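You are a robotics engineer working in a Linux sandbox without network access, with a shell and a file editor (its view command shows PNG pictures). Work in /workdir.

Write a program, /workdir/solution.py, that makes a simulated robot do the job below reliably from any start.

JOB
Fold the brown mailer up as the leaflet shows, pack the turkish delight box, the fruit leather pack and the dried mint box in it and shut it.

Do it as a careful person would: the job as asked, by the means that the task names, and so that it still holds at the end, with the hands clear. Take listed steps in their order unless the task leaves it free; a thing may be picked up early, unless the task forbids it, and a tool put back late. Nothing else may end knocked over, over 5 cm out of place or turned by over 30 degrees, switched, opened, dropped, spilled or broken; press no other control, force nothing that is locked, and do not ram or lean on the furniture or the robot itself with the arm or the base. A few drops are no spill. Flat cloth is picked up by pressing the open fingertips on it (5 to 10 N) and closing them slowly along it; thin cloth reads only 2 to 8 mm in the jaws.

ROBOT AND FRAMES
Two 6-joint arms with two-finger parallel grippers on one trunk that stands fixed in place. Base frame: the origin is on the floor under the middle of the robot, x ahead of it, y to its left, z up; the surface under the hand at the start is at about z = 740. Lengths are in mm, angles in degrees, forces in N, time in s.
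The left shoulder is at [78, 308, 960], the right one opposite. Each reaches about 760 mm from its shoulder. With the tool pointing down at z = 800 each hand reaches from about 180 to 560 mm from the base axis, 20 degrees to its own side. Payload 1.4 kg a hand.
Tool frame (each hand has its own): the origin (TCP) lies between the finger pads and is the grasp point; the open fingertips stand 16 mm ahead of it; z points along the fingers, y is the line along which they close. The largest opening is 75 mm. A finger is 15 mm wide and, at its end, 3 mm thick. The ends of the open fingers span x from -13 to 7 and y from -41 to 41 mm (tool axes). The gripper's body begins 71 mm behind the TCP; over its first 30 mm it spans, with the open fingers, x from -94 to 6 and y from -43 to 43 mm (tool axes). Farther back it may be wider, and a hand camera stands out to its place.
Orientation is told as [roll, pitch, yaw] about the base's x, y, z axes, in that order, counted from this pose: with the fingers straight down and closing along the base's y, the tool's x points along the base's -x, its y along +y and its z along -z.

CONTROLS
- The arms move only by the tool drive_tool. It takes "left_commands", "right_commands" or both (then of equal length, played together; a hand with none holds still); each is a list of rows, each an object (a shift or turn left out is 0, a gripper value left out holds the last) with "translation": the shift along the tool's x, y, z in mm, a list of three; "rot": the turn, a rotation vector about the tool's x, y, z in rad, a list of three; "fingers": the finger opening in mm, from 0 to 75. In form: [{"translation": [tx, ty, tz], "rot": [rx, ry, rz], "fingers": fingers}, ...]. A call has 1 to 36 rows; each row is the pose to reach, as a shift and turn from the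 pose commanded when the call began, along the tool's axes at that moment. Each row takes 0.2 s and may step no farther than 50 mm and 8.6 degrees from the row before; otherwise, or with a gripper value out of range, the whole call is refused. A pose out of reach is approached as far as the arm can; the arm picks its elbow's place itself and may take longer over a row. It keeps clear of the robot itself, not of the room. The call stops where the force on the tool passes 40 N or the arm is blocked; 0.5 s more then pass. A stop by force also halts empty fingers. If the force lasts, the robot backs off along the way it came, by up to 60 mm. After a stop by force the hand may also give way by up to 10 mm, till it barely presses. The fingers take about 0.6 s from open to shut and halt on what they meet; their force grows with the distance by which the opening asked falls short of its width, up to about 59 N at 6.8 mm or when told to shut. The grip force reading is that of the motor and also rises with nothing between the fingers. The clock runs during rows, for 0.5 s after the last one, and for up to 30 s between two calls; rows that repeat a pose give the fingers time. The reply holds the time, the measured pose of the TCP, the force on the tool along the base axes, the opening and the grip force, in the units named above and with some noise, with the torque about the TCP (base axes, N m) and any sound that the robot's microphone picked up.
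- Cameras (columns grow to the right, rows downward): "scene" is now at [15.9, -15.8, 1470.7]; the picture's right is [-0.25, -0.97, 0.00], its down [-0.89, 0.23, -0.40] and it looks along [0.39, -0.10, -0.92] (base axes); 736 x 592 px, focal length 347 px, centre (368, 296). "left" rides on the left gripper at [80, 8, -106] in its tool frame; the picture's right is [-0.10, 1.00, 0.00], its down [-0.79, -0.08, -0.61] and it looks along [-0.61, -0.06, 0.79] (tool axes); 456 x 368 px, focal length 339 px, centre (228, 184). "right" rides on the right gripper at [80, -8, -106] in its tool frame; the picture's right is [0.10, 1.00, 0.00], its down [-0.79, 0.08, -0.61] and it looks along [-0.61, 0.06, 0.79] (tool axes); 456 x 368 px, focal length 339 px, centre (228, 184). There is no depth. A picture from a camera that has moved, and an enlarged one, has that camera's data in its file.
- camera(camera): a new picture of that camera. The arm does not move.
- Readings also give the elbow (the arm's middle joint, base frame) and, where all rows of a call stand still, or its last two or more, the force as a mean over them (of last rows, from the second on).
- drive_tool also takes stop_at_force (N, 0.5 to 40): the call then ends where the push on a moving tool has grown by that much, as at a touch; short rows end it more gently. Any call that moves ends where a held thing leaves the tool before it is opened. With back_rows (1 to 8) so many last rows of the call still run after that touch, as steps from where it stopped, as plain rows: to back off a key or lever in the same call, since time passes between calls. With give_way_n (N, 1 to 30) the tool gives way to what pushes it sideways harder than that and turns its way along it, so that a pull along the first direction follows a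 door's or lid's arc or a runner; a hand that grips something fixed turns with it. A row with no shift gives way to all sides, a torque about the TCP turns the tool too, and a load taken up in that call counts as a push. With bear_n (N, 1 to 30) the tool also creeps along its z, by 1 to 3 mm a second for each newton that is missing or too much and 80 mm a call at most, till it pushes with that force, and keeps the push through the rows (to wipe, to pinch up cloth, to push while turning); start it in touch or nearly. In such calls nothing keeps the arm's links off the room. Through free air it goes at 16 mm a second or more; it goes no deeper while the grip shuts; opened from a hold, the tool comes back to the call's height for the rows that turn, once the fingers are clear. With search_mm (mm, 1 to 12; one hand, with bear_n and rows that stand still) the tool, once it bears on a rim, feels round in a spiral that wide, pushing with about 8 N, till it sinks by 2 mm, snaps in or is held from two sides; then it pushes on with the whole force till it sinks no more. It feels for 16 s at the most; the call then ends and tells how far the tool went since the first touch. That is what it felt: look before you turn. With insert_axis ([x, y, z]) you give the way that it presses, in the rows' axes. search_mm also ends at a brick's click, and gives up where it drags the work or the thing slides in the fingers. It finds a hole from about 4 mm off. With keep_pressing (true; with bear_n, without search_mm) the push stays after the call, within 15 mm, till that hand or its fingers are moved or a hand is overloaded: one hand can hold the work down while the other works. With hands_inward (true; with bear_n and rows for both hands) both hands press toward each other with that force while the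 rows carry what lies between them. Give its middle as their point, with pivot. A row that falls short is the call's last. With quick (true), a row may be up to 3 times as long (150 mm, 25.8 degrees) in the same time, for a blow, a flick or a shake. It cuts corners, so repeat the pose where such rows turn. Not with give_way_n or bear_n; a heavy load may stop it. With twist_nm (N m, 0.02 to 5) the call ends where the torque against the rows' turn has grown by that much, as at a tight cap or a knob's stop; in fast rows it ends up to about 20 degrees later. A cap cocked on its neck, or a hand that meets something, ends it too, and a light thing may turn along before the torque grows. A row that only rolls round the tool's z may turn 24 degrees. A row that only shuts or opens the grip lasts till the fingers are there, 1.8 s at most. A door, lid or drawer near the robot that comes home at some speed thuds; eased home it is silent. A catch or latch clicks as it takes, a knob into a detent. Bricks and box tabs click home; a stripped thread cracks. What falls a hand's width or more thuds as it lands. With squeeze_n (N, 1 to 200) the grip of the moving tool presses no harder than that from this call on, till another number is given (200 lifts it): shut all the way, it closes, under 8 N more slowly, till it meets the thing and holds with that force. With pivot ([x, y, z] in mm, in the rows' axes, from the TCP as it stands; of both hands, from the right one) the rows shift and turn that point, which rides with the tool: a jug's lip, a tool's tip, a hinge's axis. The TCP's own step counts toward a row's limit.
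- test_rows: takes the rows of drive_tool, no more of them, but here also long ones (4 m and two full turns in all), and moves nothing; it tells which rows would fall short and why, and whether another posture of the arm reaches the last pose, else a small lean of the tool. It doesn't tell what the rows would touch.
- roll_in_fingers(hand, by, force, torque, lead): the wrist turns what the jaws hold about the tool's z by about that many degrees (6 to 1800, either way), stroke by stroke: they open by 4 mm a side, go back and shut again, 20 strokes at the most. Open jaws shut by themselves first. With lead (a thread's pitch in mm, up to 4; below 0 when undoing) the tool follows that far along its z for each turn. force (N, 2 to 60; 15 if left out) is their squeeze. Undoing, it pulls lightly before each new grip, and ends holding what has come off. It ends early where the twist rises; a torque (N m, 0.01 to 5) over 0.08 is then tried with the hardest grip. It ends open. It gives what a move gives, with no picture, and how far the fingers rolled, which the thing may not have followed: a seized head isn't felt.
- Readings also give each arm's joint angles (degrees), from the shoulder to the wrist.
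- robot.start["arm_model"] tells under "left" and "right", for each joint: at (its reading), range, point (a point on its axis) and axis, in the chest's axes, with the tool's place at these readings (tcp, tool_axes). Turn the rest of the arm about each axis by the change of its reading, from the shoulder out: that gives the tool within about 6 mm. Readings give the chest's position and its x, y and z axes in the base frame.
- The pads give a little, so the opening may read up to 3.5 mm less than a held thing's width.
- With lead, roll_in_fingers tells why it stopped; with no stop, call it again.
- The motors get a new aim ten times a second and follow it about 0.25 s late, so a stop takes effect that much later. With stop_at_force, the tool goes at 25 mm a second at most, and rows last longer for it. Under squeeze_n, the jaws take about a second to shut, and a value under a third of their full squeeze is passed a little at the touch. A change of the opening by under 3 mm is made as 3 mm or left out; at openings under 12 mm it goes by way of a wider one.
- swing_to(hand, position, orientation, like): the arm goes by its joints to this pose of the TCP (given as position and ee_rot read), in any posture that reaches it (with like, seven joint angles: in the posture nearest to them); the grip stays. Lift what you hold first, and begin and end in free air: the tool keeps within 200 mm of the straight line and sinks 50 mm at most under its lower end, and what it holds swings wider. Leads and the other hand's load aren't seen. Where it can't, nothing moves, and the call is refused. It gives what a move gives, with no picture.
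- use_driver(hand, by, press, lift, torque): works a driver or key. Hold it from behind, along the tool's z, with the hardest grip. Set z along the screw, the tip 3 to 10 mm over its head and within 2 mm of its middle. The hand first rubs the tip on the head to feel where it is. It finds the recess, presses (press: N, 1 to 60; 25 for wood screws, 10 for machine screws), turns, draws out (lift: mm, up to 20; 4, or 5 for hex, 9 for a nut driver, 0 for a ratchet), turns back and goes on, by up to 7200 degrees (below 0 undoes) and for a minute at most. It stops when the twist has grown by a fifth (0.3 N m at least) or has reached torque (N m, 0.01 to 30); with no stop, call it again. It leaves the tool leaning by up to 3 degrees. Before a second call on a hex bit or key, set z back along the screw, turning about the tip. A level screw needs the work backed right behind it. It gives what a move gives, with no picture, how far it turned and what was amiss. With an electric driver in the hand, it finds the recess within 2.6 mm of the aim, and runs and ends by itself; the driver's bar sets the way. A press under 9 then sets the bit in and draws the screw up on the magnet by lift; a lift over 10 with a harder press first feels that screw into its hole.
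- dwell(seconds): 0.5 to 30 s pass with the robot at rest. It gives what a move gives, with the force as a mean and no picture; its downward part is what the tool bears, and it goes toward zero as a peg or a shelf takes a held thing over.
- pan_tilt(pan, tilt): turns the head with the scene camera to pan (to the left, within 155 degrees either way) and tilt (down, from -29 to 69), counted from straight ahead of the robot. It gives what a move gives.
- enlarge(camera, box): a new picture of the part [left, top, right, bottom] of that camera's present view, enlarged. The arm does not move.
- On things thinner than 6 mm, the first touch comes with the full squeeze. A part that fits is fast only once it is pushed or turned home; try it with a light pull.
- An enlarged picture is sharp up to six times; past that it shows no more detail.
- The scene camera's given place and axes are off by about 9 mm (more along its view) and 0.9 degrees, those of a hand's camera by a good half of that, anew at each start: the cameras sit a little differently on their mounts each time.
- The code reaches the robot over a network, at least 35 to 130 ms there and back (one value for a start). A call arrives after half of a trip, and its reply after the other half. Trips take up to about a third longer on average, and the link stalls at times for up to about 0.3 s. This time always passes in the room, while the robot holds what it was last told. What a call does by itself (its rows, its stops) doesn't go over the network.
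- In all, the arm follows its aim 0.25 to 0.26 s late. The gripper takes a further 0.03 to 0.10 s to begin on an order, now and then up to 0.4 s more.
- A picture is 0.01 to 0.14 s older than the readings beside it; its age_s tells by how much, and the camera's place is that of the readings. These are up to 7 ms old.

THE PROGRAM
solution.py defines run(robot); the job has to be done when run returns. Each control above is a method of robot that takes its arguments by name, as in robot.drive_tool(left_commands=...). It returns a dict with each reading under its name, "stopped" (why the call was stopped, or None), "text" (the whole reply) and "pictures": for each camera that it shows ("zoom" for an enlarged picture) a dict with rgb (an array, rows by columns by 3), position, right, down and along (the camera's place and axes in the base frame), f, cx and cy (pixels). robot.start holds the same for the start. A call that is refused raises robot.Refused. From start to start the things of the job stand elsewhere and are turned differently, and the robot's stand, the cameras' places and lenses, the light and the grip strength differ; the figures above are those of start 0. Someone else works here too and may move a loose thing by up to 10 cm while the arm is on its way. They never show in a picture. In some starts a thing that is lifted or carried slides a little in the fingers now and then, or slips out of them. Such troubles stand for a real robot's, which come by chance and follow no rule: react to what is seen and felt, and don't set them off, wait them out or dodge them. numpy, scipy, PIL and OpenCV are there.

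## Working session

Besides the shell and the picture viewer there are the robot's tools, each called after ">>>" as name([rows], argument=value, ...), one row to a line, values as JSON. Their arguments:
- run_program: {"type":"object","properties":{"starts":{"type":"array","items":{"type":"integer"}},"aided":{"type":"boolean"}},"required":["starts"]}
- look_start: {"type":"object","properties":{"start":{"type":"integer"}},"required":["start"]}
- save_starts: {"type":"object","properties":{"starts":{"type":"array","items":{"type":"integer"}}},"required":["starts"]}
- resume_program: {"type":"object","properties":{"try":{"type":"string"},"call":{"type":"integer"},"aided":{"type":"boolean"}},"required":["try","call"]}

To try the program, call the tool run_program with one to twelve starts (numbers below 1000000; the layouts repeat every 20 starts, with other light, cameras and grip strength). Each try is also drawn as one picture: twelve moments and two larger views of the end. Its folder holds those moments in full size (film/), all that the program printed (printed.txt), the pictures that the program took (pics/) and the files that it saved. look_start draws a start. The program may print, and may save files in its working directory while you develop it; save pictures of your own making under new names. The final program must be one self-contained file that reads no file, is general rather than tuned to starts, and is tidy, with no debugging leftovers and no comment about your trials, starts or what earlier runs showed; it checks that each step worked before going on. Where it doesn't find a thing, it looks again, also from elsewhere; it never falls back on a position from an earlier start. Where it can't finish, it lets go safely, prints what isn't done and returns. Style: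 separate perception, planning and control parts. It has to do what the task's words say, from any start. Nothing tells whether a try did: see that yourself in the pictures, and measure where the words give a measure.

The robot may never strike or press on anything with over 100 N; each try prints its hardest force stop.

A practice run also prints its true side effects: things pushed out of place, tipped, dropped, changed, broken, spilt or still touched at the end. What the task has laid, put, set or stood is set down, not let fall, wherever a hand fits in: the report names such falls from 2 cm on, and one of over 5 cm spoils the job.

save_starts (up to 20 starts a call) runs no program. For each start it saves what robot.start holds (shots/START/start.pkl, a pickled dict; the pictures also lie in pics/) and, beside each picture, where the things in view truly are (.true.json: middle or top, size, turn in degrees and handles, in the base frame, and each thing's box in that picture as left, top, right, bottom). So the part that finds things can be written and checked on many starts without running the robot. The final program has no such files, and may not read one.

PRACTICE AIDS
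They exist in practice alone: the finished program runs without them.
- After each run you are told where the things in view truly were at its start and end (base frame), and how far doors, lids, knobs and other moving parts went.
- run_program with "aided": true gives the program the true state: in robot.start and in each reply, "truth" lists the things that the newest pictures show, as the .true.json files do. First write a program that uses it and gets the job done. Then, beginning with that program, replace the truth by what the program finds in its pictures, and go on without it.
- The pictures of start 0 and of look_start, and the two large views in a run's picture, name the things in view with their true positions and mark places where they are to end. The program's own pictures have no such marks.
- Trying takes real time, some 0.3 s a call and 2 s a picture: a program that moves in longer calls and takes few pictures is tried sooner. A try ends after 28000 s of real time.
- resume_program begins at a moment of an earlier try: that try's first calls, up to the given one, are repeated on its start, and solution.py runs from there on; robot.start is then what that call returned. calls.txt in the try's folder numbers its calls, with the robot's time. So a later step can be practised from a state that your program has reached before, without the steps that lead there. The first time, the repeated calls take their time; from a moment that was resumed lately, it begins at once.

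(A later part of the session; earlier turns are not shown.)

```bash
cd /workdir; sed -n 270,521p dev/f_fold.py
```

```text
    R=turn(M.axes[:,0],12)@turn(UP,M.yaw+180-yaw)@rot; via=Way(M.at(-240,-15,120),R,0)
    A.move({h:[Way(P+110*UP,rot,75),Way(P+40*UP,rot,75)]}); miss=A.goal[h].tip-A.tip(h)
    A.move({h:[Way(P+miss,rot,75)]},step=15); A.move({h:[Way(P+miss,rot,0)]},rest=5,squeeze_n=12); w=A.width(h); print(name,'width',w,'miss',miss,A.tip(h)-P)
    Q=M.at(0,6,floor+low+5)
    A.move({h:[Way(P+105*UP,rot,0),via,Way(M.at(0,-15,110),R,0),Way(M.at(0,-6,max(floor+low+25,85)),R,0)]}); miss=(A.goal[h].tip-A.tip(h))*vec(1,1,0)
    A.move({h:[Way(Q+miss+15*UP,R,0)]},step=15); A.move({h:[Way(Q+miss,R,0,-3*UP)]},step=6,rest=1); D.look('in',hands=[h])
    A.goal[h]=A.goal[h]._replace(grip=w+7)
    A.move({h:[Way(Q+miss,R,w+7),Way(Q+miss,R,w+7),Way(Q+miss,R,w+7),Way(M.at(0,-12,115)+miss,R,w+7),via._replace(grip=75)]},step=20)
    return floor+H
def fold_flap(A,D,M,h='left'):
    s=SIDE[h]; H=M.inv(M.on('tuck flap',vec(0,231.8,0))); R=M.tool((-s*sin(35),0,-cos(35)),(s,0,0))
    W=lambda v,z,grip=70: M.way(H+vec(s*5,v+grip/2,z),R,grip)
    A.move({h:[M.way((s*220,-20,200),R,70),M.way((s*200,H[1]+60,H[2]+90),R,70),W(25,85),W(25,32)]})
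    for p in ((-25,28),(-48,10),(-46,-10),(-28,-28)): A.move({h:[W(*p)]},step=12); D.look(p,hands=[h],P=(0,20,120),half=150)
    soft(A,{h:[M.way(H+vec(s*5,-3,-28),R,0)]},step=8,rest=3,squeeze_n=200); A.robot.dwell(seconds=5); D.look('flat',hands=[h],P=(0,20,120),half=150)
    A.move({h:[M.way(H+vec(s*5,-3,-28),R,20),M.way(H+vec(s*5,-15,-10),R,60),M.way(H+vec(s*5,-15,50),R,70),M.way((s*220,-20,220),R,70)]},step=20)
def wing_way(M,h,du,dv,grip,z=128,el=35,force=(0,0,0)):
    """front finger du outside the wing's crease and dv behind the lid"""
    s=SIDE[h]; v=M.local(M.on('lid',vec(0,185,0)))[1]
    return M.way((s*(81.7+du),v+dv+grip/2,z),M.tool((-s*cos(el),0,-sin(el)),(0,0,1)),grip,force)
def fold_wings(A,D,M,hands):
    def go(*P,**k): A.move({h:[wing_way(M,h,*p) for p in P] for h in hands},**k)
    go((130,0,64,190),(90,24,64,150),(26,24,64))
    for p in ((26,-8),(20,-28),(-10,-32),(-28,-28)): go((*p,64),step=12); D.look(p,hands=hands,P=(0,20,120),half=170)
    soft(A,{h:[wing_way(M,h,-28,-2,0)] for h in hands},step=8,rest=3,squeeze_n=200); A.robot.dwell(seconds=4); D.look('flat',hands=hands,P=(0,20,120),half=170)
def leave_wing(A,M,h):
    A.move({h:[wing_way(M,h,-28,-12,20),wing_way(M,h,-15,-36,64),wing_way(M,h,40,-40,64,150),wing_way(M,h,110,-40,64,190)]},step=15)
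def crease_flap(A,D,M,h='left',lid=-60,to=143):
    s=SIDE[h]; g=Grasp(h,'tuck flap',(s*30,270),-s*38,s); tip,rot=grasp_pose(M,g); out=M.place(g.panel)[0]@PANELS[g.panel].out
    A.move({h:A.swing(h,Way(tip+55*out-20*rot[:,2],rot,50))},squeeze_n=200); miss=A.goal[h].tip-A.tip(h)
    A.move({h:[Way(tip+miss,rot,50),Way(tip+miss,rot,0)]},step=15,rest=2); held(A,h); D.look('pinched',hands=[h],P=(0,60,120),half=150)
    S=lambda a: M.bent({'tuck flap':a,'lid':lid*min(1,a/110)}); W=lambda a: Way(*grasp_pose(S(a),g),0,-(2+6*min(1,a/110))*UP)
    for seg in ((15,30,45),(60,75,90),(105,120,135,to)):
        A.move({h:[W(a) for a in seg]},step=20); D.look(seg[-1],hands=[h],P=(0,60,120),half=150)
    A.robot.dwell(seconds=5); D.look('held',hands=[h],P=(0,60,120),half=150)
    N=M.bent({'tuck flap':82,'lid':-5}); carry(A,g,between(S(to),N,6),2); D.look('back',hands=[h],P=(0,60,120),half=150); release(A,h,30)
def wing_way(M,h,du,dv,grip,v=180,el=35,force=(0,0,0)):
    """front finger du outside the wing's crease and dv behind the lid"""
    s=SIDE[h]; R,_=M.place('lid')
    return Way(M.on('lid',vec(s*(81.7+du),v,-dv-grip/2)),R@tool_axes((-s*cos(el),-sin(el),0),(0,1,0)),grip,R@vec(*force))
def fold_wings(A,D,M,hands):
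    def go(*P,**k): A.move({h:[wing_way(M,h,*p) for p in P] for h in hands},**k)
    A.move({h:A.swing(h,wing_way(M,h,110,10,64,250)) for h in hands}); go((80,24,64,200),(28,24,64))
    for p in ((28,-8),(20,-28),(-10,-32),(-28,-28)): go((*p,64),step=12); D.look(p,hands=hands,P=(0,20,120),half=170)
    soft(A,{h:[wing_way(M,h,-28,-2,0)] for h in hands},step=8,rest=3,squeeze_n=200); A.robot.dwell(seconds=4); D.look('flat',hands=hands,P=(0,20,120),half=170)
def leave_wing(A,M,h):
    A.move({h:[wing_way(M,h,-28,-12,20),wing_way(M,h,-15,-36,64),wing_way(M,h,40,-40,64,200),wing_way(M,h,110,-40,64,240)]},step=15)
def fold_wings(A,D,M,hands):
    def go(*P,**k): A.move({h:[wing_way(M,h,*p) for p in P] for h in hands},**k)
    A.move({h:A.swing(h,wing_way(M,h,110,10,64,250)) for h in hands}); go((80,24,64,200),(36,24,64))
    for p in ((36,-5),(30,-25),(12,-38),(-12,-38),(-30,-28)): go((*p,64),step=12); D.look(p,hands=hands,P=(0,20,120),half=170)
    soft(A,{h:[wing_way(M,h,-30,-2,0)] for h in hands},step=8,rest=3,squeeze_n=200); A.robot.dwell(seconds=4); D.look('flat',hands=hands,P=(0,20,120),half=170)
def wing_way(M,h,du,front,rear,v=178,el=35,force=(0,0,0)):
    """fingers du outside the wing's crease, so far before and behind the lid"""
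    s=SIDE[h]; R,_=M.place('lid')
    return Way(M.on('lid',vec(s*(81.7+du),v,(front-rear)/2)),R@tool_axes((-s*cos(el),-sin(el),0),(0,1,0)),front+rear,R@vec(s*force[0],*force[1:]))
def fold_wings(A,D,M):
    L=lambda t: D.look(t,hands=[],P=(0,20,120),half=170)
    G={h:Grasp(h,h+' lid wing',(SIDE[h]*114,185),SIDE[h]*20,SIDE[h]) for h in HANDS}; W=lambda h,a,back=0,grip=0,f=0: (lambda t,r: Way(t-back*r[:,2],r,grip,-f*UP))(*grasp_pose(M.bent({h+' lid wing':a}),G[h]))
    A.move({h:A.swing(h,W(h,0,70,50)._replace(tip=W(h,0,70).tip+60*UP),W(h,0,45,50)) for h in HANDS},squeeze_n=200); miss={h:A.goal[h].tip-A.tip(h) for h in HANDS}
    A.move({h:[W(h,0,0,g)._replace(tip=W(h,0).tip+miss[h]) for g in (50,0)] for h in HANDS},step=15,rest=2); print([A.width(h) for h in HANDS]); L('pinched')
    A.move({h:[W(h,a,f=2) for a in range(15,91,15)] for h in HANDS},step=20); A.robot.dwell(seconds=4); L('bent')
    A.move({h:[W(h,70),W(h,50),W(h,50,0,30),W(h,50,0,30),W(h,45,50,30)] for h in HANDS},step=20); L('free')
    def go(*P,**k): A.move({h:[wing_way(M,h,*p) for p in P] for h in HANDS},**k)
    A.move({h:A.swing(h,wing_way(M,h,85,15,30)) for h in HANDS}); go((36,8,30))
    for p in ((28,26,16),(8,36,10),(-12,36,6),(-28,26,4)): go(p,step=12); L(p)
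    soft(A,{h:[wing_way(M,h,-28,3,-3)] for h in HANDS},step=8,rest=3,squeeze_n=200); A.robot.dwell(seconds=4); L('flat'); print([A.width(h) for h in HANDS])
    go((-26,20,4),(-10,40,10),(30,40,20),(80,40,20,200),step=15); L('free')
def flap_way(M,h,dl,front,rear,side=30,force=(0,0,0)):
    """fingertips dl beyond the flap's crease, so far before and behind the lid"""
    s=SIDE[h]; R,_=M.place('lid')
    return Way(M.on('lid',vec(s*15,231.8+dl,(front-rear)/2)),R@tool_axes((-s*sin(side),-cos(side),0),(s,0,0)),front+rear,R@vec(*force))
def flatten_flap(A,D,M,h='left'):
    L=lambda t: D.look(t,hands=[h],P=(0,20,120),half=170)
    def go(*P,**k): A.move({h:[flap_way(M,h,*p) for p in P]},**k)
    A.move({h:A.swing(h,flap_way(M,h,60,42,28))}); go((25,42,28)); L('over')
    for p in ((0,43,20),(-18,40,10),(-32,26,5)): go(p,step=12); L(p)
    soft(A,{h:[flap_way(M,h,-32,3,-3)]},step=8,rest=3,squeeze_n=200)
    A.move({h:[flap_way(M.bent({'lid':a}),h,-32,3,-3,force=(0,-2,1.5*(a>0))) for a in (-8,4,16)]},step=12); A.robot.dwell(seconds=5); L('flat')
    M=M.bent({'lid':2}); go((-32,3,-3))
    go((-30,20,4),(-10,40,10),(30,40,20),(60,40,20),step=15); L('free')
def corner_way(M,h,lid,flap,d=36,lift=0,wider=0,push=0,u=0,side=20):
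    """the fingertips on the lid and on the flap, d from the corner between them"""
    s=SIDE[h]; N=M.bent({'lid':lid,'tuck flap':flap})
    a,b=N.on('lid',vec(s*u,231.8-d,-1.5)),N.on('tuck flap',vec(s*u,231.8+d,-1.5)); out=M.axes[:,0]*s
    z=unit(np.cross(M.axes[:,0],a-b)); z*=-np.sign(z[2]); n=N.place('lid')[0][:,2]
    return Way((a+b)/2-lift*z,tool_axes(cos(side)*z-sin(side)*out,out),np.linalg.norm(a-b)+wider,push*n)
def close_lid(A,D,M,h='left'):
    L=lambda t: D.look(t,hands=[h],P=(0,20,100),half=170); W=lambda *a,**k: corner_way(M,h,*a,u=20,**k)
    P=W(28,100,lift=45,wider=26); A.move({h:A.swing(h,P._replace(tip=P.tip+M.axes@vec(0,38,35)))}); L('over')
    A.move({h:[W(15,100,lift=12,wider=24)._replace(rot=P.rot)]},step=15); L('near')
    A.move({h:[W(28,100,wider=8,push=1.5)]},step=12); L('on')
    A.move({h:[W(38,108,push=2),W(48,113,push=2.5)]},step=10); L(48)
    for a in (57,63,70): A.move({h:[W(a,113,push=3)]},step=8); L(a)
def fold_wings(A,D,M):
    L=lambda t: D.look(t,hands=[],P=(0,20,120),half=170)
    G={h:Grasp(h,h+' lid wing',(SIDE[h]*114,185),SIDE[h]*20,SIDE[h]) for h in HANDS}; W=lambda h,a,back=0,grip=0,f=0: (lambda t,r: Way(t-back*r[:,2],r,grip,-f*UP))(*grasp_pose(M.bent({h+' lid wing':a}),G[h]))
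    A.move({h:A.swing(h,W(h,0,70,50)._replace(tip=W(h,0,70).tip+50*UP),W(h,0,45,50)) for h in HANDS},squeeze_n=200); miss={h:A.goal[h].tip-A.tip(h) for h in HANDS}
    A.move({h:[W(h,0,0,g)._replace(tip=W(h,0).tip+miss[h]) for g in (50,0)]+[W(h,0,f=3)] for h in HANDS},step=15,rest=2); print([A.width(h) for h in HANDS]); L('pinched')
    for h in HANDS:
        o=OTHER[h]; K=A.goal[o]; inward=-SIDE[h]*M.axes[:,0]
        A.move({h:[W(h,a,f=2) for a in range(15,91,15)]},step=20); A.robot.dwell(seconds=3); L('bent')
        A.move({h:[W(h,70),W(h,50),W(h,50,0,30),W(h,50,0,30),W(h,45,50,30)]},step=20)
        A.move({h:A.swing(h,wing_way(M,h,85,15,30))+[wing_way(M,h,36,8,30)]})
        for *p,f in ((28,26,16,0),(8,36,10,2.5),(-12,36,6,4),(-28,26,4,3)):
            A.move({h:[wing_way(M,h,*p,force=(-f,0,0))],o:[K._replace(force=K.force-f*inward)]},step=12); L(p)
        soft(A,{h:[wing_way(M,h,-28,3,-3)],o:[K]},step=8,rest=3); A.move({h:[wing_way(M,h,-28,3,-3,force=(0,-3,0))]}); L('flat'); print(A.width(h))
    def go(a,*P,**k): A.move({h:[wing_way(M.bent({'lid':a}),h,*p)._replace(force=-3*UP*(p[1]<4)) for p in P] for h in HANDS},**k)
    for a in (18,34,50): go(a,(-28,3,-3),step=12)
    A.robot.dwell(seconds=5); L('tilted'); go(24,(-28,3,-3),step=12)
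    go(24,(-26,20,4),(-10,40,10),(30,40,20),(80,40,20,200),step=15); L('free')
def close_lid(A,D,M,h='left'):
    L=lambda t: D.look(t,hands=[h],P=(0,20,100),half=170); W=lambda *a,f=0,**k: corner_way(M,h,*a,u=25,**k)._replace(force=-f*UP); t=M.angle('lid')
    A.move({h:A.swing(h,W(t,104,lift=70,wider=12),W(t,104,lift=35,wider=12))}); L('over')
    A.move({h:[W(t,104,wider=4)]},step=12); L('on')
    A.move({h:[W(t+10,110,f=2.5),W(48,113,f=3)]},step=10); L(48)
    for a in (57,63,70): A.move({h:[W(a,113,f=3)]},step=8); L(a)
    o=OTHER[h]; s=SIDE[o]; R=M.tool((-s*.5,0,-1),(s,0,0)); P=lambda a,up=0,f=0,l=205: Way(M.bent({'lid':a}).on('lid',vec(s*48,l,-2-up)),R,0,-f*UP)
    A.move({o:A.swing(o,P(70,70),P(70,25))}); A.move({o:[P(70),P(70,f=3.5)]},step=8); L('second')
    A.move({h:[W(70,113,wider=22),W(70,113,wider=22,lift=60),W(70,113,wider=22,lift=80)._replace(tip=M.at(-170,-80,190))]},step=15); L('first off')
    for a,f in ((80,4),(90,5),(90,12)): A.move({o:[P(a,f=f)]},step=6,rest=2); D.look((a,f),hands=[o],P=(0,20,100),half=170)
    A.robot.dwell(seconds=4); A.move({o:[P(90,f=3),P(90,10),P(90,25),P(90,70)]},step=6); L('end')
def close_lid(A,D,M,h='left'):
    L=lambda t: D.look(t,hands=[h],P=(0,20,100),half=170); W=lambda *a,f=0,**k: corner_way(M,h,*a,u=5,**k)._replace(force=-f*UP); t=M.angle('lid'); s=SIDE[h]
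    A.move({h:A.swing(h,W(t,104,lift=70,wider=12),W(t,104,lift=35,wider=12))}); L('over')
    A.move({h:[W(t,104,wider=4)]},step=12); L('on')
    A.move({h:[W(t+10,110,f=2.5),W(48,113,f=3)]},step=10); L(48)
    for a in (56,61,66): A.move({h:[W(a,113,f=3)]},step=8); L(a)
    def P(a,back,grip,f,up=0):
        R=turn(M.axes[:,0],back)@M.tool((-s*sin(20),0,-cos(20)),(s,0,0)); y=R[:,1]*np.sign(R[:,1]@M.axes[:,1])
        return Way(M.bent({'lid':a}).on('lid',vec(s*5,231.8-36,-1.5))-grip/2*y+up*UP,R,grip,-f*UP)
    A.move({h:[P(67,20,50,3),P(70,5,58,3)]},step=8); L('flap off')
    for a,f in ((80,4),(90,5),(90,12)): A.move({h:[P(a,0,60,f)]},step=6,rest=2); L((a,f))
    A.robot.dwell(seconds=4); A.move({h:[P(90,0,60,3),P(90,0,60,0,10),P(90,0,60,0,25),P(90,0,60,0,80)]},step=6); L('end')
def crease_flap(A,D,M,h='left',lid=-60,to=143):
    s=SIDE[h]; g=Grasp(h,'tuck flap',(s*30,270),-s*38,s); tip,rot=grasp_pose(M,g); out=M.place(g.panel)[0]@PANELS[g.panel].out
    A.move({h:A.swing(h,Way(tip+55*out-20*rot[:,2],rot,50))},squeeze_n=200); miss=A.goal[h].tip-A.tip(h)
    A.move({h:[Way(tip+miss,rot,50),Way(tip+miss,rot,0)]},step=15,rest=2); held(A,h)
    S=lambda a: M.bent({'tuck flap':a,'lid':lid*min(1,a/110)}); W=lambda a: Way(*grasp_pose(S(a),g),0,-(2+6*min(1,a/110))*UP)
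    A.move({h:[W(a) for a in np.linspace(15,to,9)]},step=20); A.robot.dwell(seconds=5); D.look('held',hands=[h],P=(0,60,120),half=150)
    N=M.bent({'tuck flap':72,'lid':14}); carry(A,g,between(S(to),M.bent({'tuck flap':80,'lid':-10}),6)+[N],2); A.robot.dwell(seconds=3); D.look('back',hands=[h],P=(0,60,120),half=150)
    carry(A,g,[M.bent({'tuck flap':78,'lid':2})],1); release(A,h,30)
def crease_wings(A,D,M):
    L=lambda t: D.look(t,hands=[],P=(0,20,120),half=170)
    G={h:Grasp(h,h+' lid wing',(SIDE[h]*114,185),SIDE[h]*20,SIDE[h]) for h in HANDS}; W=lambda h,a,back=0,grip=0,f=0: (lambda t,r: Way(t-back*r[:,2],r,grip,-f*UP))(*grasp_pose(M.bent({h+' lid wing':a}),G[h]))
    A.move({h:A.swing(h,W(h,0,70,50)._replace(tip=W(h,0,70).tip+50*UP),W(h,0,45,50)) for h in HANDS},squeeze_n=200); miss={h:A.goal[h].tip-A.tip(h) for h in HANDS}
    A.move({h:[W(h,0,0,g)._replace(tip=W(h,0).tip+miss[h]) for g in (50,0)] for h in HANDS},step=15,rest=2); print([A.width(h) for h in HANDS])
    A.move({h:[W(h,a,f=3) for a in range(15,91,15)] for h in HANDS},step=20); A.robot.dwell(seconds=4); L('bent')
    A.move({h:[W(h,70),W(h,50),W(h,50,0,30),W(h,50,0,30),W(h,45,50,30)] for h in HANDS},step=20)
def tuck_wings(A,D,M,to=56,bent=100):
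    L=lambda t: D.look(t,P=(0,20,120),half=170); t0=M.angle('lid')
    def W(h,lid,wing,off=0,down=0):
        s=SIDE[h]; N=M.bent({'lid':lid,h+' lid wing':wing}); n=N.place(h+' lid wing')[0][:,2]
        return Way(N.on(h+' lid wing',vec(s*(81.7+33),197,-2-off)),M.tool((-s*cos(25),0,-sin(25)),(0,-1,0)),0,(off==0)*n*max(0,wing-50)*.11-down*UP)
    A.move({h:A.swing(h,W(h,t0,60,70),W(h,t0,50,20)) for h in HANDS}); L('near')
    A.move({h:[W(h,t0,52),W(h,t0,68),W(h,t0+5,84,0,1),W(h,t0+10,bent,0,2)] for h in HANDS},step=10); L('in')
    for a in (30,45,to): A.move({h:[W(h,a,bent,0,2)] for h in HANDS},step=10); L(a)
    A.robot.dwell(seconds=4)
    A.move({h:[W(h,to,90,.1,1),W(h,to,90,20),W(h,to,90,70)] for h in HANDS},step=10); L('free')
def stand_by(A,M,*hands):
    paths={}
    for h in hands:
        s=SIDE[h]; tip,rot=A.goal[h][:2]; p=M.local(tip); a=Way(M.at(s*max(s*p[0],150),min(p[1],-50),max(p[2],130)),rot)
        keep=A.goal[h]; A.goal[h]=a._replace(grip=keep.grip); paths[h]=[a]+A.swing(h,Way(M.at(s*235,-20,170),M.tool((-s*.7,0,-1),(0,-1,0)))); A.goal[h]=keep
    A.move(paths)
def tuck_wings(A,D,M,to=56,bent=99):
    L=lambda t: D.look(t,P=(0,20,120),half=170); t0=M.angle('lid')
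    def W(h,lid,wing,rear=0,off=0,f=0,drive=0,el=32,yaw=20):
        s=SIDE[h]; N=M.bent({'lid':lid,h+' lid wing':wing}); R=N.place('lid')[0]
        z=vec(-s*cos(yaw)*cos(el),-sin(el),sin(yaw)*cos(el)); y=vec(s*sin(yaw),0,cos(yaw)); rot=R@tool_axes(z,np.cross(z,y)*np.sign(np.cross(z,y)[1]))
        a=N.on(h+' lid wing',vec(s*(81.7+32),194,-1.5)); grip=((a-N.on('lid',vec(0,194,-1.5-rear)))@R[:,2])/cos(yaw)
        return Way(a-grip/2*R@y-off*rot[:,2],rot,grip,R@vec(-s*f,-1.5*drive,drive))
    A.move({h:A.swing(h,W(h,t0,45,14,70),W(h,t0,45,14,20)) for h in HANDS}); L('near')
    A.move({h:[W(h,t0,50,12),W(h,t0,68,8,f=.7),W(h,t0,84,4,f=1.5),W(h,t0+3,bent,f=2.5,drive=.3)] for h in HANDS},step=10); L('in')
    for a in (30,45,to): A.move({h:[W(h,a,bent,f=2.5,drive=.7+a/60)] for h in HANDS},step=10); L(a)
    A.robot.dwell(seconds=4)
    A.move({h:[W(h,to,85,drive=1.5),W(h,to,85,3,15),W(h,to,85,8,30),W(h,to,85,8,80)] for h in HANDS},step=8); L('free')
def crease_flap(A,D,M,h='left',lid=-35,to=116):
    s=SIDE[h]; g=Grasp(h,'tuck flap',(s*30,270),-s*38,s); tip,rot=grasp_pose(M,g); out=M.place(g.panel)[0]@PANELS[g.panel].out
    A.move({h:A.swing(h,Way(tip+55*out-20*rot[:,2],rot,50))},squeeze_n=200); miss=A.goal[h].tip-A.tip(h)
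    A.move({h:[Way(tip+miss,rot,50),Way(tip+miss,rot,0)]},step=15,rest=2); held(A,h)
    S=lambda a: M.bent({'tuck flap':a,'lid':lid*min(1,a/110)}); W=lambda a: Way(*grasp_pose(S(a),g),0,-(2+6*min(1,a/110))*UP)
    A.move({h:[W(a) for a in np.linspace(15,to,8)]},step=20); A.robot.dwell(seconds=5); D.look('held',hands=[h],P=(0,60,120),half=150)
    N=M.bent({'tuck flap':64,'lid':14}); carry(A,g,between(S(to),M.bent({'tuck flap':70,'lid':-5}),5)+[N],2); A.robot.dwell(seconds=3); D.look('back',hands=[h],P=(0,60,120),half=150)
    carry(A,g,[M.bent({'tuck flap':64,'lid':2})],1); release(A,h,30)
def corner_way(M,h,lid,flap,dl=28,df=38,lift=0,wider=0,f=0,u=5,side=20):
    s=SIDE[h]; N=M.bent({'lid':lid,'tuck flap':flap})
    a,b=N.on('lid',vec(s*u,231.8-dl,-1.5)),N.on('tuck flap',vec(s*u,231.8+df,-1.5)); out=M.axes[:,0]*s
    z=unit(np.cross(M.axes[:,0],a-b)); z*=-np.sign(z[2])
    return Way((a+b)/2-lift*z,tool_axes(cos(side)*z-sin(side)*out,out),min(75,np.linalg.norm(a-b)+wider),-f*UP)
def close_lid(A,D,M,h='left'):
    L=lambda t: D.look(t,hands=[h],P=(0,20,100),half=170); W=lambda *a,**k: corner_way(M,h,*a,**k); t=M.angle('lid'); b=M.angle('tuck flap'); s=SIDE[h]
    A.move({h:A.swing(h,W(t,b,lift=70,wider=12),W(t,b,lift=35,wider=12))}); L('over')
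    A.move({h:[W(t,b,wider=4)]},step=12); L('on')
    for p,f in (((t+8,b+12),3),((t+16,b+28),4),((46,113),4)): A.move({h:[W(*p,f=f)]},step=10); L(p)
    for a in (56,61,66): A.move({h:[W(a,113,f=4)]},step=8); L(a)
    def P(a,back,grip,f,up=0):
        R=turn(M.axes[:,0],back)@M.tool((-s*sin(20),0,-cos(20)),(s,0,0)); y=R[:,1]*np.sign(R[:,1]@M.axes[:,1])
        return Way(M.bent({'lid':a}).on('lid',vec(s*5,231.8-28,-1.5))-grip/2*y+up*UP,R,grip,-f*UP)
    A.move({h:[P(67,28,48,4),P(70,5,58,4)]},step=8); L('flap off')
    for a,f in ((80,5),(90,6),(90,12)): A.move({h:[P(a,0,60,f)]},step=6,rest=2); L((a,f))
    A.robot.dwell(seconds=4); A.move({h:[P(90,0,60,3),P(90,0,60,0,10),P(90,0,60,0,25),P(90,0,60,0,80)]},step=6); L('end')
def corner_way(M,h,lid,flap,dl=30,df=38,lift=0,wider=0,f=0,u=5,side=25,most=10):
    s=SIDE[h]; N=M.bent({'lid':lid,'tuck flap':flap}); n=N.place('lid')[0][:,2]
    a,b=N.on('lid',vec(s*u,231.8-dl,-1.5)),N.on('tuck flap',vec(s*u,231.8+df,-1.5)); out=M.axes[:,0]*s
    y=unit(a-b)
    if y[2]<-sin(most): y=cos(most)*M.axes[:,1]-sin(most)*UP
    w=(a-b)@n/(y@n); z=unit(np.cross(M.axes[:,0],y)); z*=-np.sign(z[2])
    return Way(b+w/2*y-lift*z,tool_axes(cos(side)*z-sin(side)*out,out),min(75,w+wider),-f*UP)
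def fold_wing(A,D,M,h,to=120,down=12):
    s=SIDE[h]; o=OTHER[h]; n=h+' lid wing'; L=lambda t: D.look(t,hands=[h],P=(0,20,120),half=170); K=A.goal[o]._replace(force=-down*UP); inward=-s*M.axes[:,0]
    g=Grasp(h,n,(s*118,188),s*45,s); W=lambda a,back=0,grip=0,f=0,lid=M.angle('lid'): (lambda t,r: Way(t-back*r[:,2],r,grip,-f*UP))(*grasp_pose(M.bent({n:a,'lid':lid}),g))
    A.move({h:A.swing(h,W(0,60,50))},squeeze_n=200); miss=A.goal[h].tip-A.tip(h)
    A.move({h:[W(0,0,k)._replace(tip=W(0).tip+miss) for k in (50,0)],o:[K]},step=15,rest=2); held(A,h)
    A.move({h:[W(a,f=2,lid=4) for a in np.linspace(15,to,8)]},step=20); A.robot.dwell(seconds=4); L('bent')
    A.move({h:[W(95,lid=3),W(70,lid=3),W(70,0,30,lid=3),W(70,0,30,lid=3),W(68,55,30,lid=3)]},step=20); M=M.bent({'lid':L('free').angle('lid')})
    A.move({h:[W(35,65,40,lid=3),wing_way(M,h,75,42,14,200),wing_way(M,h,40,42,14)]}); L('side')
    for *p,f in ((12,40,8,0),(-10,38,4,2.5),(-28,28,2,3)):
        A.move({h:[wing_way(M,h,*p,force=(-f,0,0))],o:[K._replace(force=K.force-f*inward)]},step=12); L(p)
    soft(A,{h:[wing_way(M,h,-28,3,-3)],o:[K]},step=8,rest=3); A.robot.dwell(seconds=3); L('flat'); print(A.width(h))
    A.move({h:[wing_way(M,h,*p) for p in ((-26,20,4),(-10,40,10),(30,40,20),(80,40,20,200))]},step=15)
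def close_lid(A,D,M,h='left'):
    L=lambda t: D.look(t,hands=[h],P=(0,20,100),half=170); W=lambda *a,**k: corner_way(M,h,*a,**k); t=M.angle('lid'); b=M.angle('tuck flap'); s=SIDE[h]
    A.move({h:A.swing(h,W(t,b,lift=70,wider=16),W(t,b,lift=35,wider=16))}); L('over')
    A.move({h:[W(t,b,wider=12)]},step=12); L('on')
    for p,w,f in (((15,b+5),8,2),((28,b+15),3,3),((38,96),0,4),((46,113),0,4)): A.move({h:[W(*p,wider=w,f=f)]},step=10); L(p)
    for a in (56,61,66): A.move({h:[W(a,113,f=4)]},step=8); L(a)
    def P(a,back,grip,f,up=0):
        R=turn(M.axes[:,0],back)@M.tool((-s*sin(25),0,-cos(25)),(s,0,0)); y=R[:,1]*np.sign(R[:,1]@M.axes[:,1])
        return Way(M.bent({'lid':a}).on('lid',vec(s*5,231.8-30,-1.5))-grip/2*y+up*UP,R,grip,-f*UP)
    soft(A,{h:[P(67,28,48,4),P(70,5,58,4)]},step=8); L('flap off')
    for a,f in ((80,5),(90,6),(90,12)): soft(A,{h:[P(a,0,60,f)]},step=6,rest=2); L((a,f))
    A.robot.dwell(seconds=4); soft(A,{h:[P(90,0,60,3),P(90,0,60,0,10),P(90,0,60,0,25),P(90,0,60,0,80)]},step=6); L('end')
def close_lid(A,D,M,h='left'):
    L=lambda t: D.look(t,hands=[h],P=(0,20,100),half=170); t=M.angle('lid'); b=M.angle('tuck flap'); s=SIDE[h]; o=OTHER[h]; d=42; K=A.goal[o]
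    def W(lid,flap,wider=0,lift=0,squeeze=0.):
        N=M.bent({'lid':lid,'tuck flap':flap}); R=N.place('lid')[0]; Rf=N.place('tuck flap')[0]
        mf=5*(flap-max(b,.635*(flap-12))); ml=6*(lid-max(t,.635*(lid-12))); fn=mf/d; ft=(fn*(d+110*cos(flap))-ml)/(110*sin(flap))
        F=(1-squeeze)*(fn*Rf[:,2]-ft*Rf[:,1])+squeeze*(ml/110*R[:,2]-4.5*R[:,1])
        return corner_way(M,h,lid,flap,d,d,lift,wider)._replace(force=F)
    A.move({h:A.swing(h,W(t,b,28,70),W(t,b,28,35))}); L('over')
    A.move({h:[W(t,b,28)]},step=12); L('on')
    for p in ((t+4,b+17,26),(t+7,90,24),(17,105,22),(22,116,20),(22,116,6),(22,116,0,0,1)):
        w=W(*p); A.move({h:[w],o:[K._replace(force=-10*UP-w.force*vec(1,1,0))]},step=10); L(p)
    A.move({o:[K]}); release(A,o); stand_by(A,M,o); L('alone')
    for a in (34,46,54,60,66): A.move({h:[W(a,116,0,0,1)]},step=8); L(a)
    def P(a,back,grip,f,up=0):
        R=turn(M.axes[:,0],back)@M.tool((-s*sin(25),0,-cos(25)),(s,0,0)); y=R[:,1]*np.sign(R[:,1]@M.axes[:,1]); N=M.bent({'lid':a})
        return Way(N.on('lid',vec(s*5,231.8-d,-1.5))-grip/2*y+up*UP,R,grip,f*N.place('lid')[0][:,2])
    soft(A,{h:[P(67,26,56,4),P(70,5,66,4)]},step=8); L('flap off')
    for a,f in ((80,6),(90,8),(90,14)): soft(A,{h:[P(a,0,66,f)]},step=6,rest=2); L((a,f))
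    A.robot.dwell(seconds=4); soft(A,{h:[P(90,0,66,3),P(90,0,66,0,10),P(90,0,66,0,25),P(90,0,66,0,80)]},step=6); L('end')
```

```bash
cd /workdir; for r in 023 027 030 031 032 034 036 037 039 040 042 057 059 060 061 062 063 064 075 077 080; do d=$(ls -d runs/${r}_*); echo "== $d"; awk '/^def run/{p=1} /^STATES/{p=0} p' $d/solution.py; done
```

```text
== runs/023_start7
def run(robot):
    A=DevArms(robot); D=Aid(robot,A); M=D.frame()
    A.move({'left':[M.way((-250,0,130))]})
    pincer(A,M,'right',(25,-121.5),(0,-1),lean(M,'right'),34,14,28,D=D); D.look('rest',hands=[])
== runs/027_start7
def run(robot):
    A=DevArms(robot); D=Aid(robot,A); M=D.frame(); h='right'
    g=Grasp(h,'front wall',(55,-105),20,-1); tau=62; depth=16; gap=30
    out=M.axes@PANELS[g.panel].out; N=M.bent({g.panel:tau}); tip,rot=grasp_pose(N,g)
    e=cos(tau)*out+sin(tau)*UP; n=cos(tau)*UP-sin(tau)*out
    E=M.on(g.panel,vec(*g.point,0)+depth*PANELS[g.panel].out); T=E-depth*e-1.5*n
    W=lambda p,grip,f=(0,0,0): Way(p+n*grip/2,rot,grip,vec(*f))
    A.move({h:[W(T+15*out+70*UP,gap)]})
    for o,z in ((15,40),(15,20),(15,12),(15,8),(15,4),(15,2),(15,0),(10,0),(5,0)):
        A.move({h:[W(T+o*out+z*UP,gap)]},step=6); print(o,z,A.tip(h)-n*gap/2,A.tip(h)-A.goal[h].tip,A.force(h),A.push(h),A.reading['right_joint angles'][:4])
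        if z in (12,2): D.side(h)
== runs/030_start7
def run(robot):
    A=DevArms(robot); D=Aid(robot,A); M=D.frame(); h='right'
    g=Grasp(h,'front wall',(55,-107),20,-1)
    N,g=scoop(A,M,g,62,14,D); D.look('pinched',hands=[h]); D.side(h)
    N2=N.bent({'front wall':90}); carry(A,g,between(N,N2,3)); D.look(90,hands=[h])
    let_go(A,g,N2,62); M=D.look('free',hands=[h])
    g=Grasp(h,'front wall',(55,-92),20,-1)
    N,g=scoop(A,M,g,62,29,D); D.look('pinched',hands=[h]); D.side(h)
    for a,x,yaw in ((75,385,-88),(95,370,-95),(115,350,-102),(130,335,-106),(145,320,-110)):
        N2=Mailer((x,-45,740),yaw,{'front wall':a}); carry(A,g,between(N,N2,3)); N=N2; D.look(a,hands=[h])
    D.side(h)
== runs/031_start7
def run(robot):
    A=DevArms(robot); D=Aid(robot,A); M=D.frame(); h='right'
    g=Grasp(h,'front wall',(55,-108.5),20,-1)
    N=Frame(395,-49,-85,{'front wall':90}); N2=Frame(380,-49,-92,{'front wall':125})
    carry(A,g,between(N,N2,6),8); M=D.look(125,hands=[h]); D.side(h)
    rot=A.goal[h].rot; off=A.goal[h].tip-grasp_pose(N2,g)[0]
    for a,f in ((135,14),(145,16),(155,18),(165,20),(175,25)):
        gap=3+13*sin(a-125); tip=grasp_pose(N2.bent({'front wall':a}),g)[0]; n=N2.place('front wall')[0][:,2]
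        A.move({h:[Way(tip+n*(gap/2-1.5),rot,gap if a>135 else 0,-f*UP)]},step=8,rest=1); D.look(a,hands=[h])
    D.side(h)
    A.move({h:[Way(grasp_pose(N2.bent({'front wall':145}),g)[0],rot,8,-8*UP),Way(grasp_pose(N2,g)[0],rot,0,-5*UP)]},step=8); D.look('back',hands=[h])
    let_go(A,g,N2,92); D.look('free',hands=[h])
== runs/032_start7
def run(robot):
    A=DevArms(robot); D=Aid(robot,A); M=D.frame(); h='right'
    g=Grasp(h,'front wall',(55,-108.5),20,-1)
    N2=M.bent({'front wall':128}); carry(A,g,[N2],12); M=D.look(128,hands=[h])
    rot=A.goal[h].rot
    A.move({h:[A.goal[h]]},rest=3,squeeze_n=12); D.look('light',hands=[h]); print(A.reading['right_gripper_force'])
    for a,f in ((138,16),(148,18),(158,20),(168,22),(175,25)):
        tip=grasp_pose(N2.bent({'front wall':a}),g)[0]
        A.move({h:[Way(tip,rot,0,-f*UP)]},step=8,rest=1); D.look(a,hands=[h]); print(A.reading['right_gripper_force'])
    D.side(h)
    A.move({h:[Way(grasp_pose(N2.bent({'front wall':145}),g)[0],rot,0,-12*UP),Way(grasp_pose(N2,g)[0],rot,0,-8*UP)]},step=8); D.look('back',hands=[h])
    let_go(A,g,N2,92); D.look('free',hands=[h])
== runs/034_start7
def run(robot):
    A=DevArms(robot); D=Aid(robot,A); M=D.frame(); h='right'; s=1; o='left'
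    n=h+' front ear'; g=Grasp(h,n,(s*122,-97),-s*75,s); N=M.bent({n:145,'front wall':88})
    def free(tag):
        let_go(A,g,N,85,24); return D.look(tag,hands=[])
    robot.dwell(seconds=30); M=free('30 s')
    grab(A,M,g); carry(A,g,between(M,N,5),1); D.look('again',hands=[]); M=free('twice')
    grab(A,M,g)
    for k in range(4): carry(A,g,between(M,N,5)+between(N,M,5),1)
    carry(A,g,between(M,N,5),1); D.look('again',hands=[]); M=free('7 times')
== runs/036_start7
def run(robot):
    A=DevArms(robot); D=Aid(robot,A); M=D.frame(); h='right'; s=1; o='left'
    an=Grasp(o,'front wall',(-s*72,-98),-s*40,s)
    U=raised(M,58); carry(A,an,[U],-1); D.look('lifted',hands=[o])
    print({k[13:]:v['centre'][2]-741 for k,v in D.new.items() if 'right' in k or 'lid' in k or 'tuck' in k})
    n=h+' back ear'; g=Grasp(h,n,(s*120,85),-s*20,s)
    N,g=scoop(A,raised(M,34),g,55,22,gap=64,clear=14); D.look('pinched',hands=[h]); D.side(h)
    N=raised(N,-34); both(A,[an,g],[N],[5,3]); D.look('down',hands=HANDS)
    N2=N.bent({n:115}); carry(A,g,between(N,N2,4),6); D.look(115,hands=[h])
    overfold(A,N2,g,155,(12,12),5,D=D)
    let_go(A,g,N2,92,24); M=D.look('free',hands=[])
== runs/037_start7
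def run(robot):
    A=DevArms(robot); D=Aid(robot,A); M=D.frame()
    park(A,'right',M)
    an=Grasp('left','front wall',(-72,-98),-40,1); G=Frame(372,0,-90,M.angles); carry(A,an,between(raised(M,8),raised(G,8),3)+[G],1)
    release(A,'left'); park(A,'left',M); M=D.look('moved',hands=[])
    an=anchor(A,M,'right',61,40); M=D.look('anchor',hands=[])
    front_ear(A,D,M,'left'); M=D.look('free',hands=[])
    A.move({'left':[M.way((-130,-30,150))]})
    back_ear(A,D,M,an,'left'); M=D.look('free',hands=[])
    A.move({'left':[M.way((-200,30,150))]})
    side_wall(A,D,M,an,'left',70,40); park(A,'left',M); M=D.look('free',hands=[])
    an=anchor(A,M,'left',25,15); M=D.look('anchor',hands=[])
    side_wall(A,D,M,an,'right'); park(A,'right',M); M=D.look('free',hands=[])
== runs/039_start7
def run(robot):
    A=DevArms(robot); D=Aid(robot,A); M=D.frame()
    an=anchor(A,M,'left',48,40); G=Frame(372,-10,-90,M.angles); carry(A,an,between(raised(M,8),raised(G,8),3),1); carry(A,an,[G],8)
    M=D.look('moved',hands=[])
    press_flat(A,D,M,'right',90,84,32,33,11,4,7); M=D.look('free',hands=[])
    press_flat(A,D,M,'right',165,0,42,38,26,1.2,1.5); M=D.look('free',hands=[])
    outer_wall(A,D,M,an,'right'); park(A,'right',M); M=D.look('free',hands=[])
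== runs/040_start7
def run(robot):
    A=DevArms(robot); D=Aid(robot,A); M=D.frame()
    release(A,'left',off=UP); A.move({'left':[M.way((-60,-40,130)),M.way((-110,80,130),upright(M,'left'))]}); M=D.look('free',hands=[])
    g,N=back_wall(A,D,M); M=D.look('held',hands=['left'])
    roll_over(A,D,M,'right')
== runs/042_start7
def run(robot):
    A=DevArms(robot); D=Aid(robot,A); M=D.frame()
    an=anchor(A,M,'left',48,40); G=Frame(362,-10,-90,M.angles); carry(A,an,between(raised(M,8),raised(G,8),3),1); carry(A,an,[G],8)
    M=D.look('moved',hands=[])
    press_flat(A,D,M,'right',90,84,30,27,22,1.2,1.5); M=D.look('free',hands=[])
    press_flat(A,D,M,'right',165,0,42,38,22,1.2,1.5); M=D.look('free',hands=[])
    outer_wall(A,D,M,an,'right'); M=D.look('free',hands=[])
    release(A,'left',off=UP); A.move({'left':[M.way((-60,-40,130)),M.way((-110,80,130),upright(M,'left'))]}); M=D.look('free',hands=[])
    g,N=back_wall(A,D,M); M=D.look('held',hands=['left'])
    roll_over(A,D,M,'right')
== runs/057_start7
def run(robot):
    A=DevArms(robot); D=Aid(robot,A); M=D.frame(); h='right'; s=1; PALM=vec(6,0,-87)
    def L(t):
        D.note(robot.enlarge(camera='scene',box=[300,200,500,360])); M=D.frame()
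        print(t,[round(M.angle('right '+k),1) for k in ('outer wall','wall top','inner wall')],A.width(h),A.reading['right_gripper_force'],A.force(h),'palm',M.inv(A.tip(h)+A.pose(h)[1]@PALM),round(A.reading['time_s'],1))
    def dwell(t):
        A.reading=robot.dwell(seconds=t); A.after({})
    tip,rot=A.goal[h][:2]; y=M.axes[:,0]; L('start')
    A.move({h:[Way(tip,rot,0,-14*UP,PALM),Way(tip-y,rot,13,-14*UP,PALM)]},rest=2); L(13)
    A.move({h:[Way(tip,rot,0,-14*UP,PALM)]},rest=5,squeeze_n=3); L('light')
    for f in (22,28,34):
        A.move({h:[Way(tip-(f-14)/5*UP,rot,0,-f*UP,PALM)]},step=10,rest=3); L(f)
    for k in range(4): dwell(1.5); L(k)
    tip,rot=A.pose(h); A.move({h:[Way(tip,rot,0),Way(tip+5*UP,rot,30)]},step=15); D.look('open',hands=[h])
== runs/059_start7
def run(robot):
    A=DevArms(robot); D=Aid(robot,A); M=D.frame(); h='right'; A.restart('left')
    tip,rot=A.pose(h); A.move({h:[Way(tip+8*UP,rot,0,-6*UP),Way(tip+8*UP,rot,14,-6*UP)]},step=15)
    A.move({h:[Way(*A.pose(h),0,-2*UP)]},rest=3,squeeze_n=200); print(A.reading['right_gripper_force'])
    release(A,'left',24,off=vec(0,0,1.3)); M=D.look('free')
    outer_wall2(A,D,M,'left'); M=D.look('free',hands=[])
    roll_over(A,D,M,'left',M.angle('left outer wall')-2)
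    latch(A,D,M,'left')
== runs/060_start7
def run(robot):
    A=DevArms(robot); D=Aid(robot,A); M=D.frame(); h='right'; A.restart('left')
    tip,rot=A.pose(h); A.move({h:[Way(tip+8*UP,rot,0,-6*UP),Way(tip+8*UP,rot,14,-6*UP)]},step=15)
    A.move({h:[Way(*A.pose(h),0,-8*UP)]},rest=3,squeeze_n=200); print(A.reading['right_gripper_force'])
    release(A,'left',24,off=vec(0,0,1.3)); M=D.look('free',hands=[])
    g=Grasp('left','left inner wall',(-205,0),15,-1)
    A.move({'left':[M.way((-190,0,150),upright(M,'left',30))]})
    grab(A,M,g,down=0)
    raise_side(A,D,M,g); M=D.look('free',hands=[])
    roll_over(A,D,M,'left',M.angle('left outer wall'))
    latch(A,D,M,'left')
== runs/061_start7
def run(robot):
    A=DevArms(robot); D=Aid(robot,A); M=D.frame(); h='right'
    roll_over(A,D,M,'left',39)
    latch(A,D,M,'left')
== runs/062_start7
def run(robot):
    A=DevArms(robot); D=Aid(robot,A); M=D.frame(); h='right'
    roll_over(A,D,M,'left',39)
    latch(A,D,M,'left')
== runs/063_start7
def run(robot):
    A=DevArms(robot); D=Aid(robot,A); M=D.frame()
    for h in HANDS:
        tip,rot=A.pose(h); A.move({h:[Way(tip+3*UP,rot,0),Way(tip+3*UP,rot,26),Way(tip+75*UP,rot,26)]},step=20,squeeze_n=200); park(A,h,M)
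    A.move({'right':[Way(vec(330,-290,910),tool_axes((0,0,-1),(-1,0,0)),75)],'left':[Way(vec(300,400,910),tool_axes((0,0,-1),(-1,0,0)),75)]})
    M=D.look('box',hands=[],half=260); floor=3
    for n in ('turkish delight box','fruit leather pack','dried mint box'): floor=pack(A,D,M,n,floor)
    park(A,'left',M); D.look('packed',hands=[])
== runs/064_start7
def run(robot):
    A=DevArms(robot); D=Aid(robot,A); D.note(robot.camera(camera='scene')); M=D.frame(); floor=3
    for n in ('turkish delight box','fruit leather pack','dried mint box'): floor=pack(A,D,M,n,floor); M=D.look('packed',hands=[])
    an=anchor(A,M,'right',48,40)
    fold_flap(A,D,M); D.look('free',hands=[],P=(0,20,120),half=150)
== runs/075_start7
def run(robot):
    A=DevArms(robot); D=Aid(robot,A); D.note(robot.camera(camera='scene')); M=D.frame().bent({'back wall':90,'lid':0,'front wall':90})
    D.show=lambda n: 'lid' in n or 'tuck' in n
    K={'back wall':90,'front wall':90}; look=lambda t: D.look(t,hands=[],P=(0,60,120),half=150).bent(K)
    an=Grasp('right','front wall',(48,-100),40,-1); G=Frame(395,0,-90,M.angles)
    carry(A,an,between(M,G,3),1); M=look('moved'); carry(A,an,[M],8)
    fold_wing(A,D,M,'left'); release(A,'right'); stand_by(A,M,*HANDS); M=look('left')
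    anchor(A,M,'left',48,40); M=look('anchor')
    fold_wing(A,D,M,'right'); M=look('right')
    crease_flap(A,D,M,'right'); release(A,'left'); stand_by(A,M,*HANDS); M=look('flap')
    close_lid(A,D,M); stand_by(A,M,'left'); robot.dwell(seconds=10); D.look('final')
== runs/077_start7
def run(robot):
    A=DevArms(robot); D=Aid(robot,A); D.note(robot.camera(camera='scene')); K={'back wall':90,'front wall':90}; M=D.frame().bent({**K,'lid':0})
    D.show=lambda n: 'lid' in n or 'tuck' in n; look=lambda t: D.look(t,hands=[],P=(0,60,120),half=150).bent(K)
    h='right'; s=1; g=Grasp(h,'tuck flap',(s*30,270),-s*38,s); lid=-30; to=118
    S=lambda a: M.bent({'tuck flap':a,'lid':lid*min(1,a/110)}); W=lambda a: Way(*grasp_pose(S(a),g),0,-(1+3*min(1,a/110))*UP)
    A.move({h:[W(a) for a in np.linspace(15,to,8)]},step=20); A.robot.dwell(seconds=5); D.look('held',hands=[h],P=(0,60,120),half=150)
    N=M.bent({'tuck flap':64,'lid':14}); carry(A,g,between(S(to),M.bent({'tuck flap':70,'lid':-5}),5)+[N],2); A.robot.dwell(seconds=3); D.look('back',hands=[h],P=(0,60,120),half=150)
    carry(A,g,[M.bent({'tuck flap':64,'lid':2})],1); release(A,h,30)
    release(A,'left'); stand_by(A,M,*HANDS); M=look('flap')
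    close_lid(A,D,M); stand_by(A,M,'left'); robot.dwell(seconds=10); D.look('final')
== runs/080_start7
def run(robot):
    A=DevArms(robot); D=Aid(robot,A); D.note(robot.camera(camera='scene')); K={'back wall':90,'front wall':90}; M=D.frame().bent({**K,'lid':6,'tuck flap':58})
    D.show=lambda n: 'lid'==n[-3:] or 'tuck' in n; look=lambda t: D.look(t,hands=[],P=(0,60,120),half=150).bent(K)
    g=A.goal['right']; A.move({'right':[g._replace(tip=g.tip+35*UP)]})
    close_lid(A,D,M,'right'); stand_by(A,M,'right'); robot.dwell(seconds=10); D.look('final')
```

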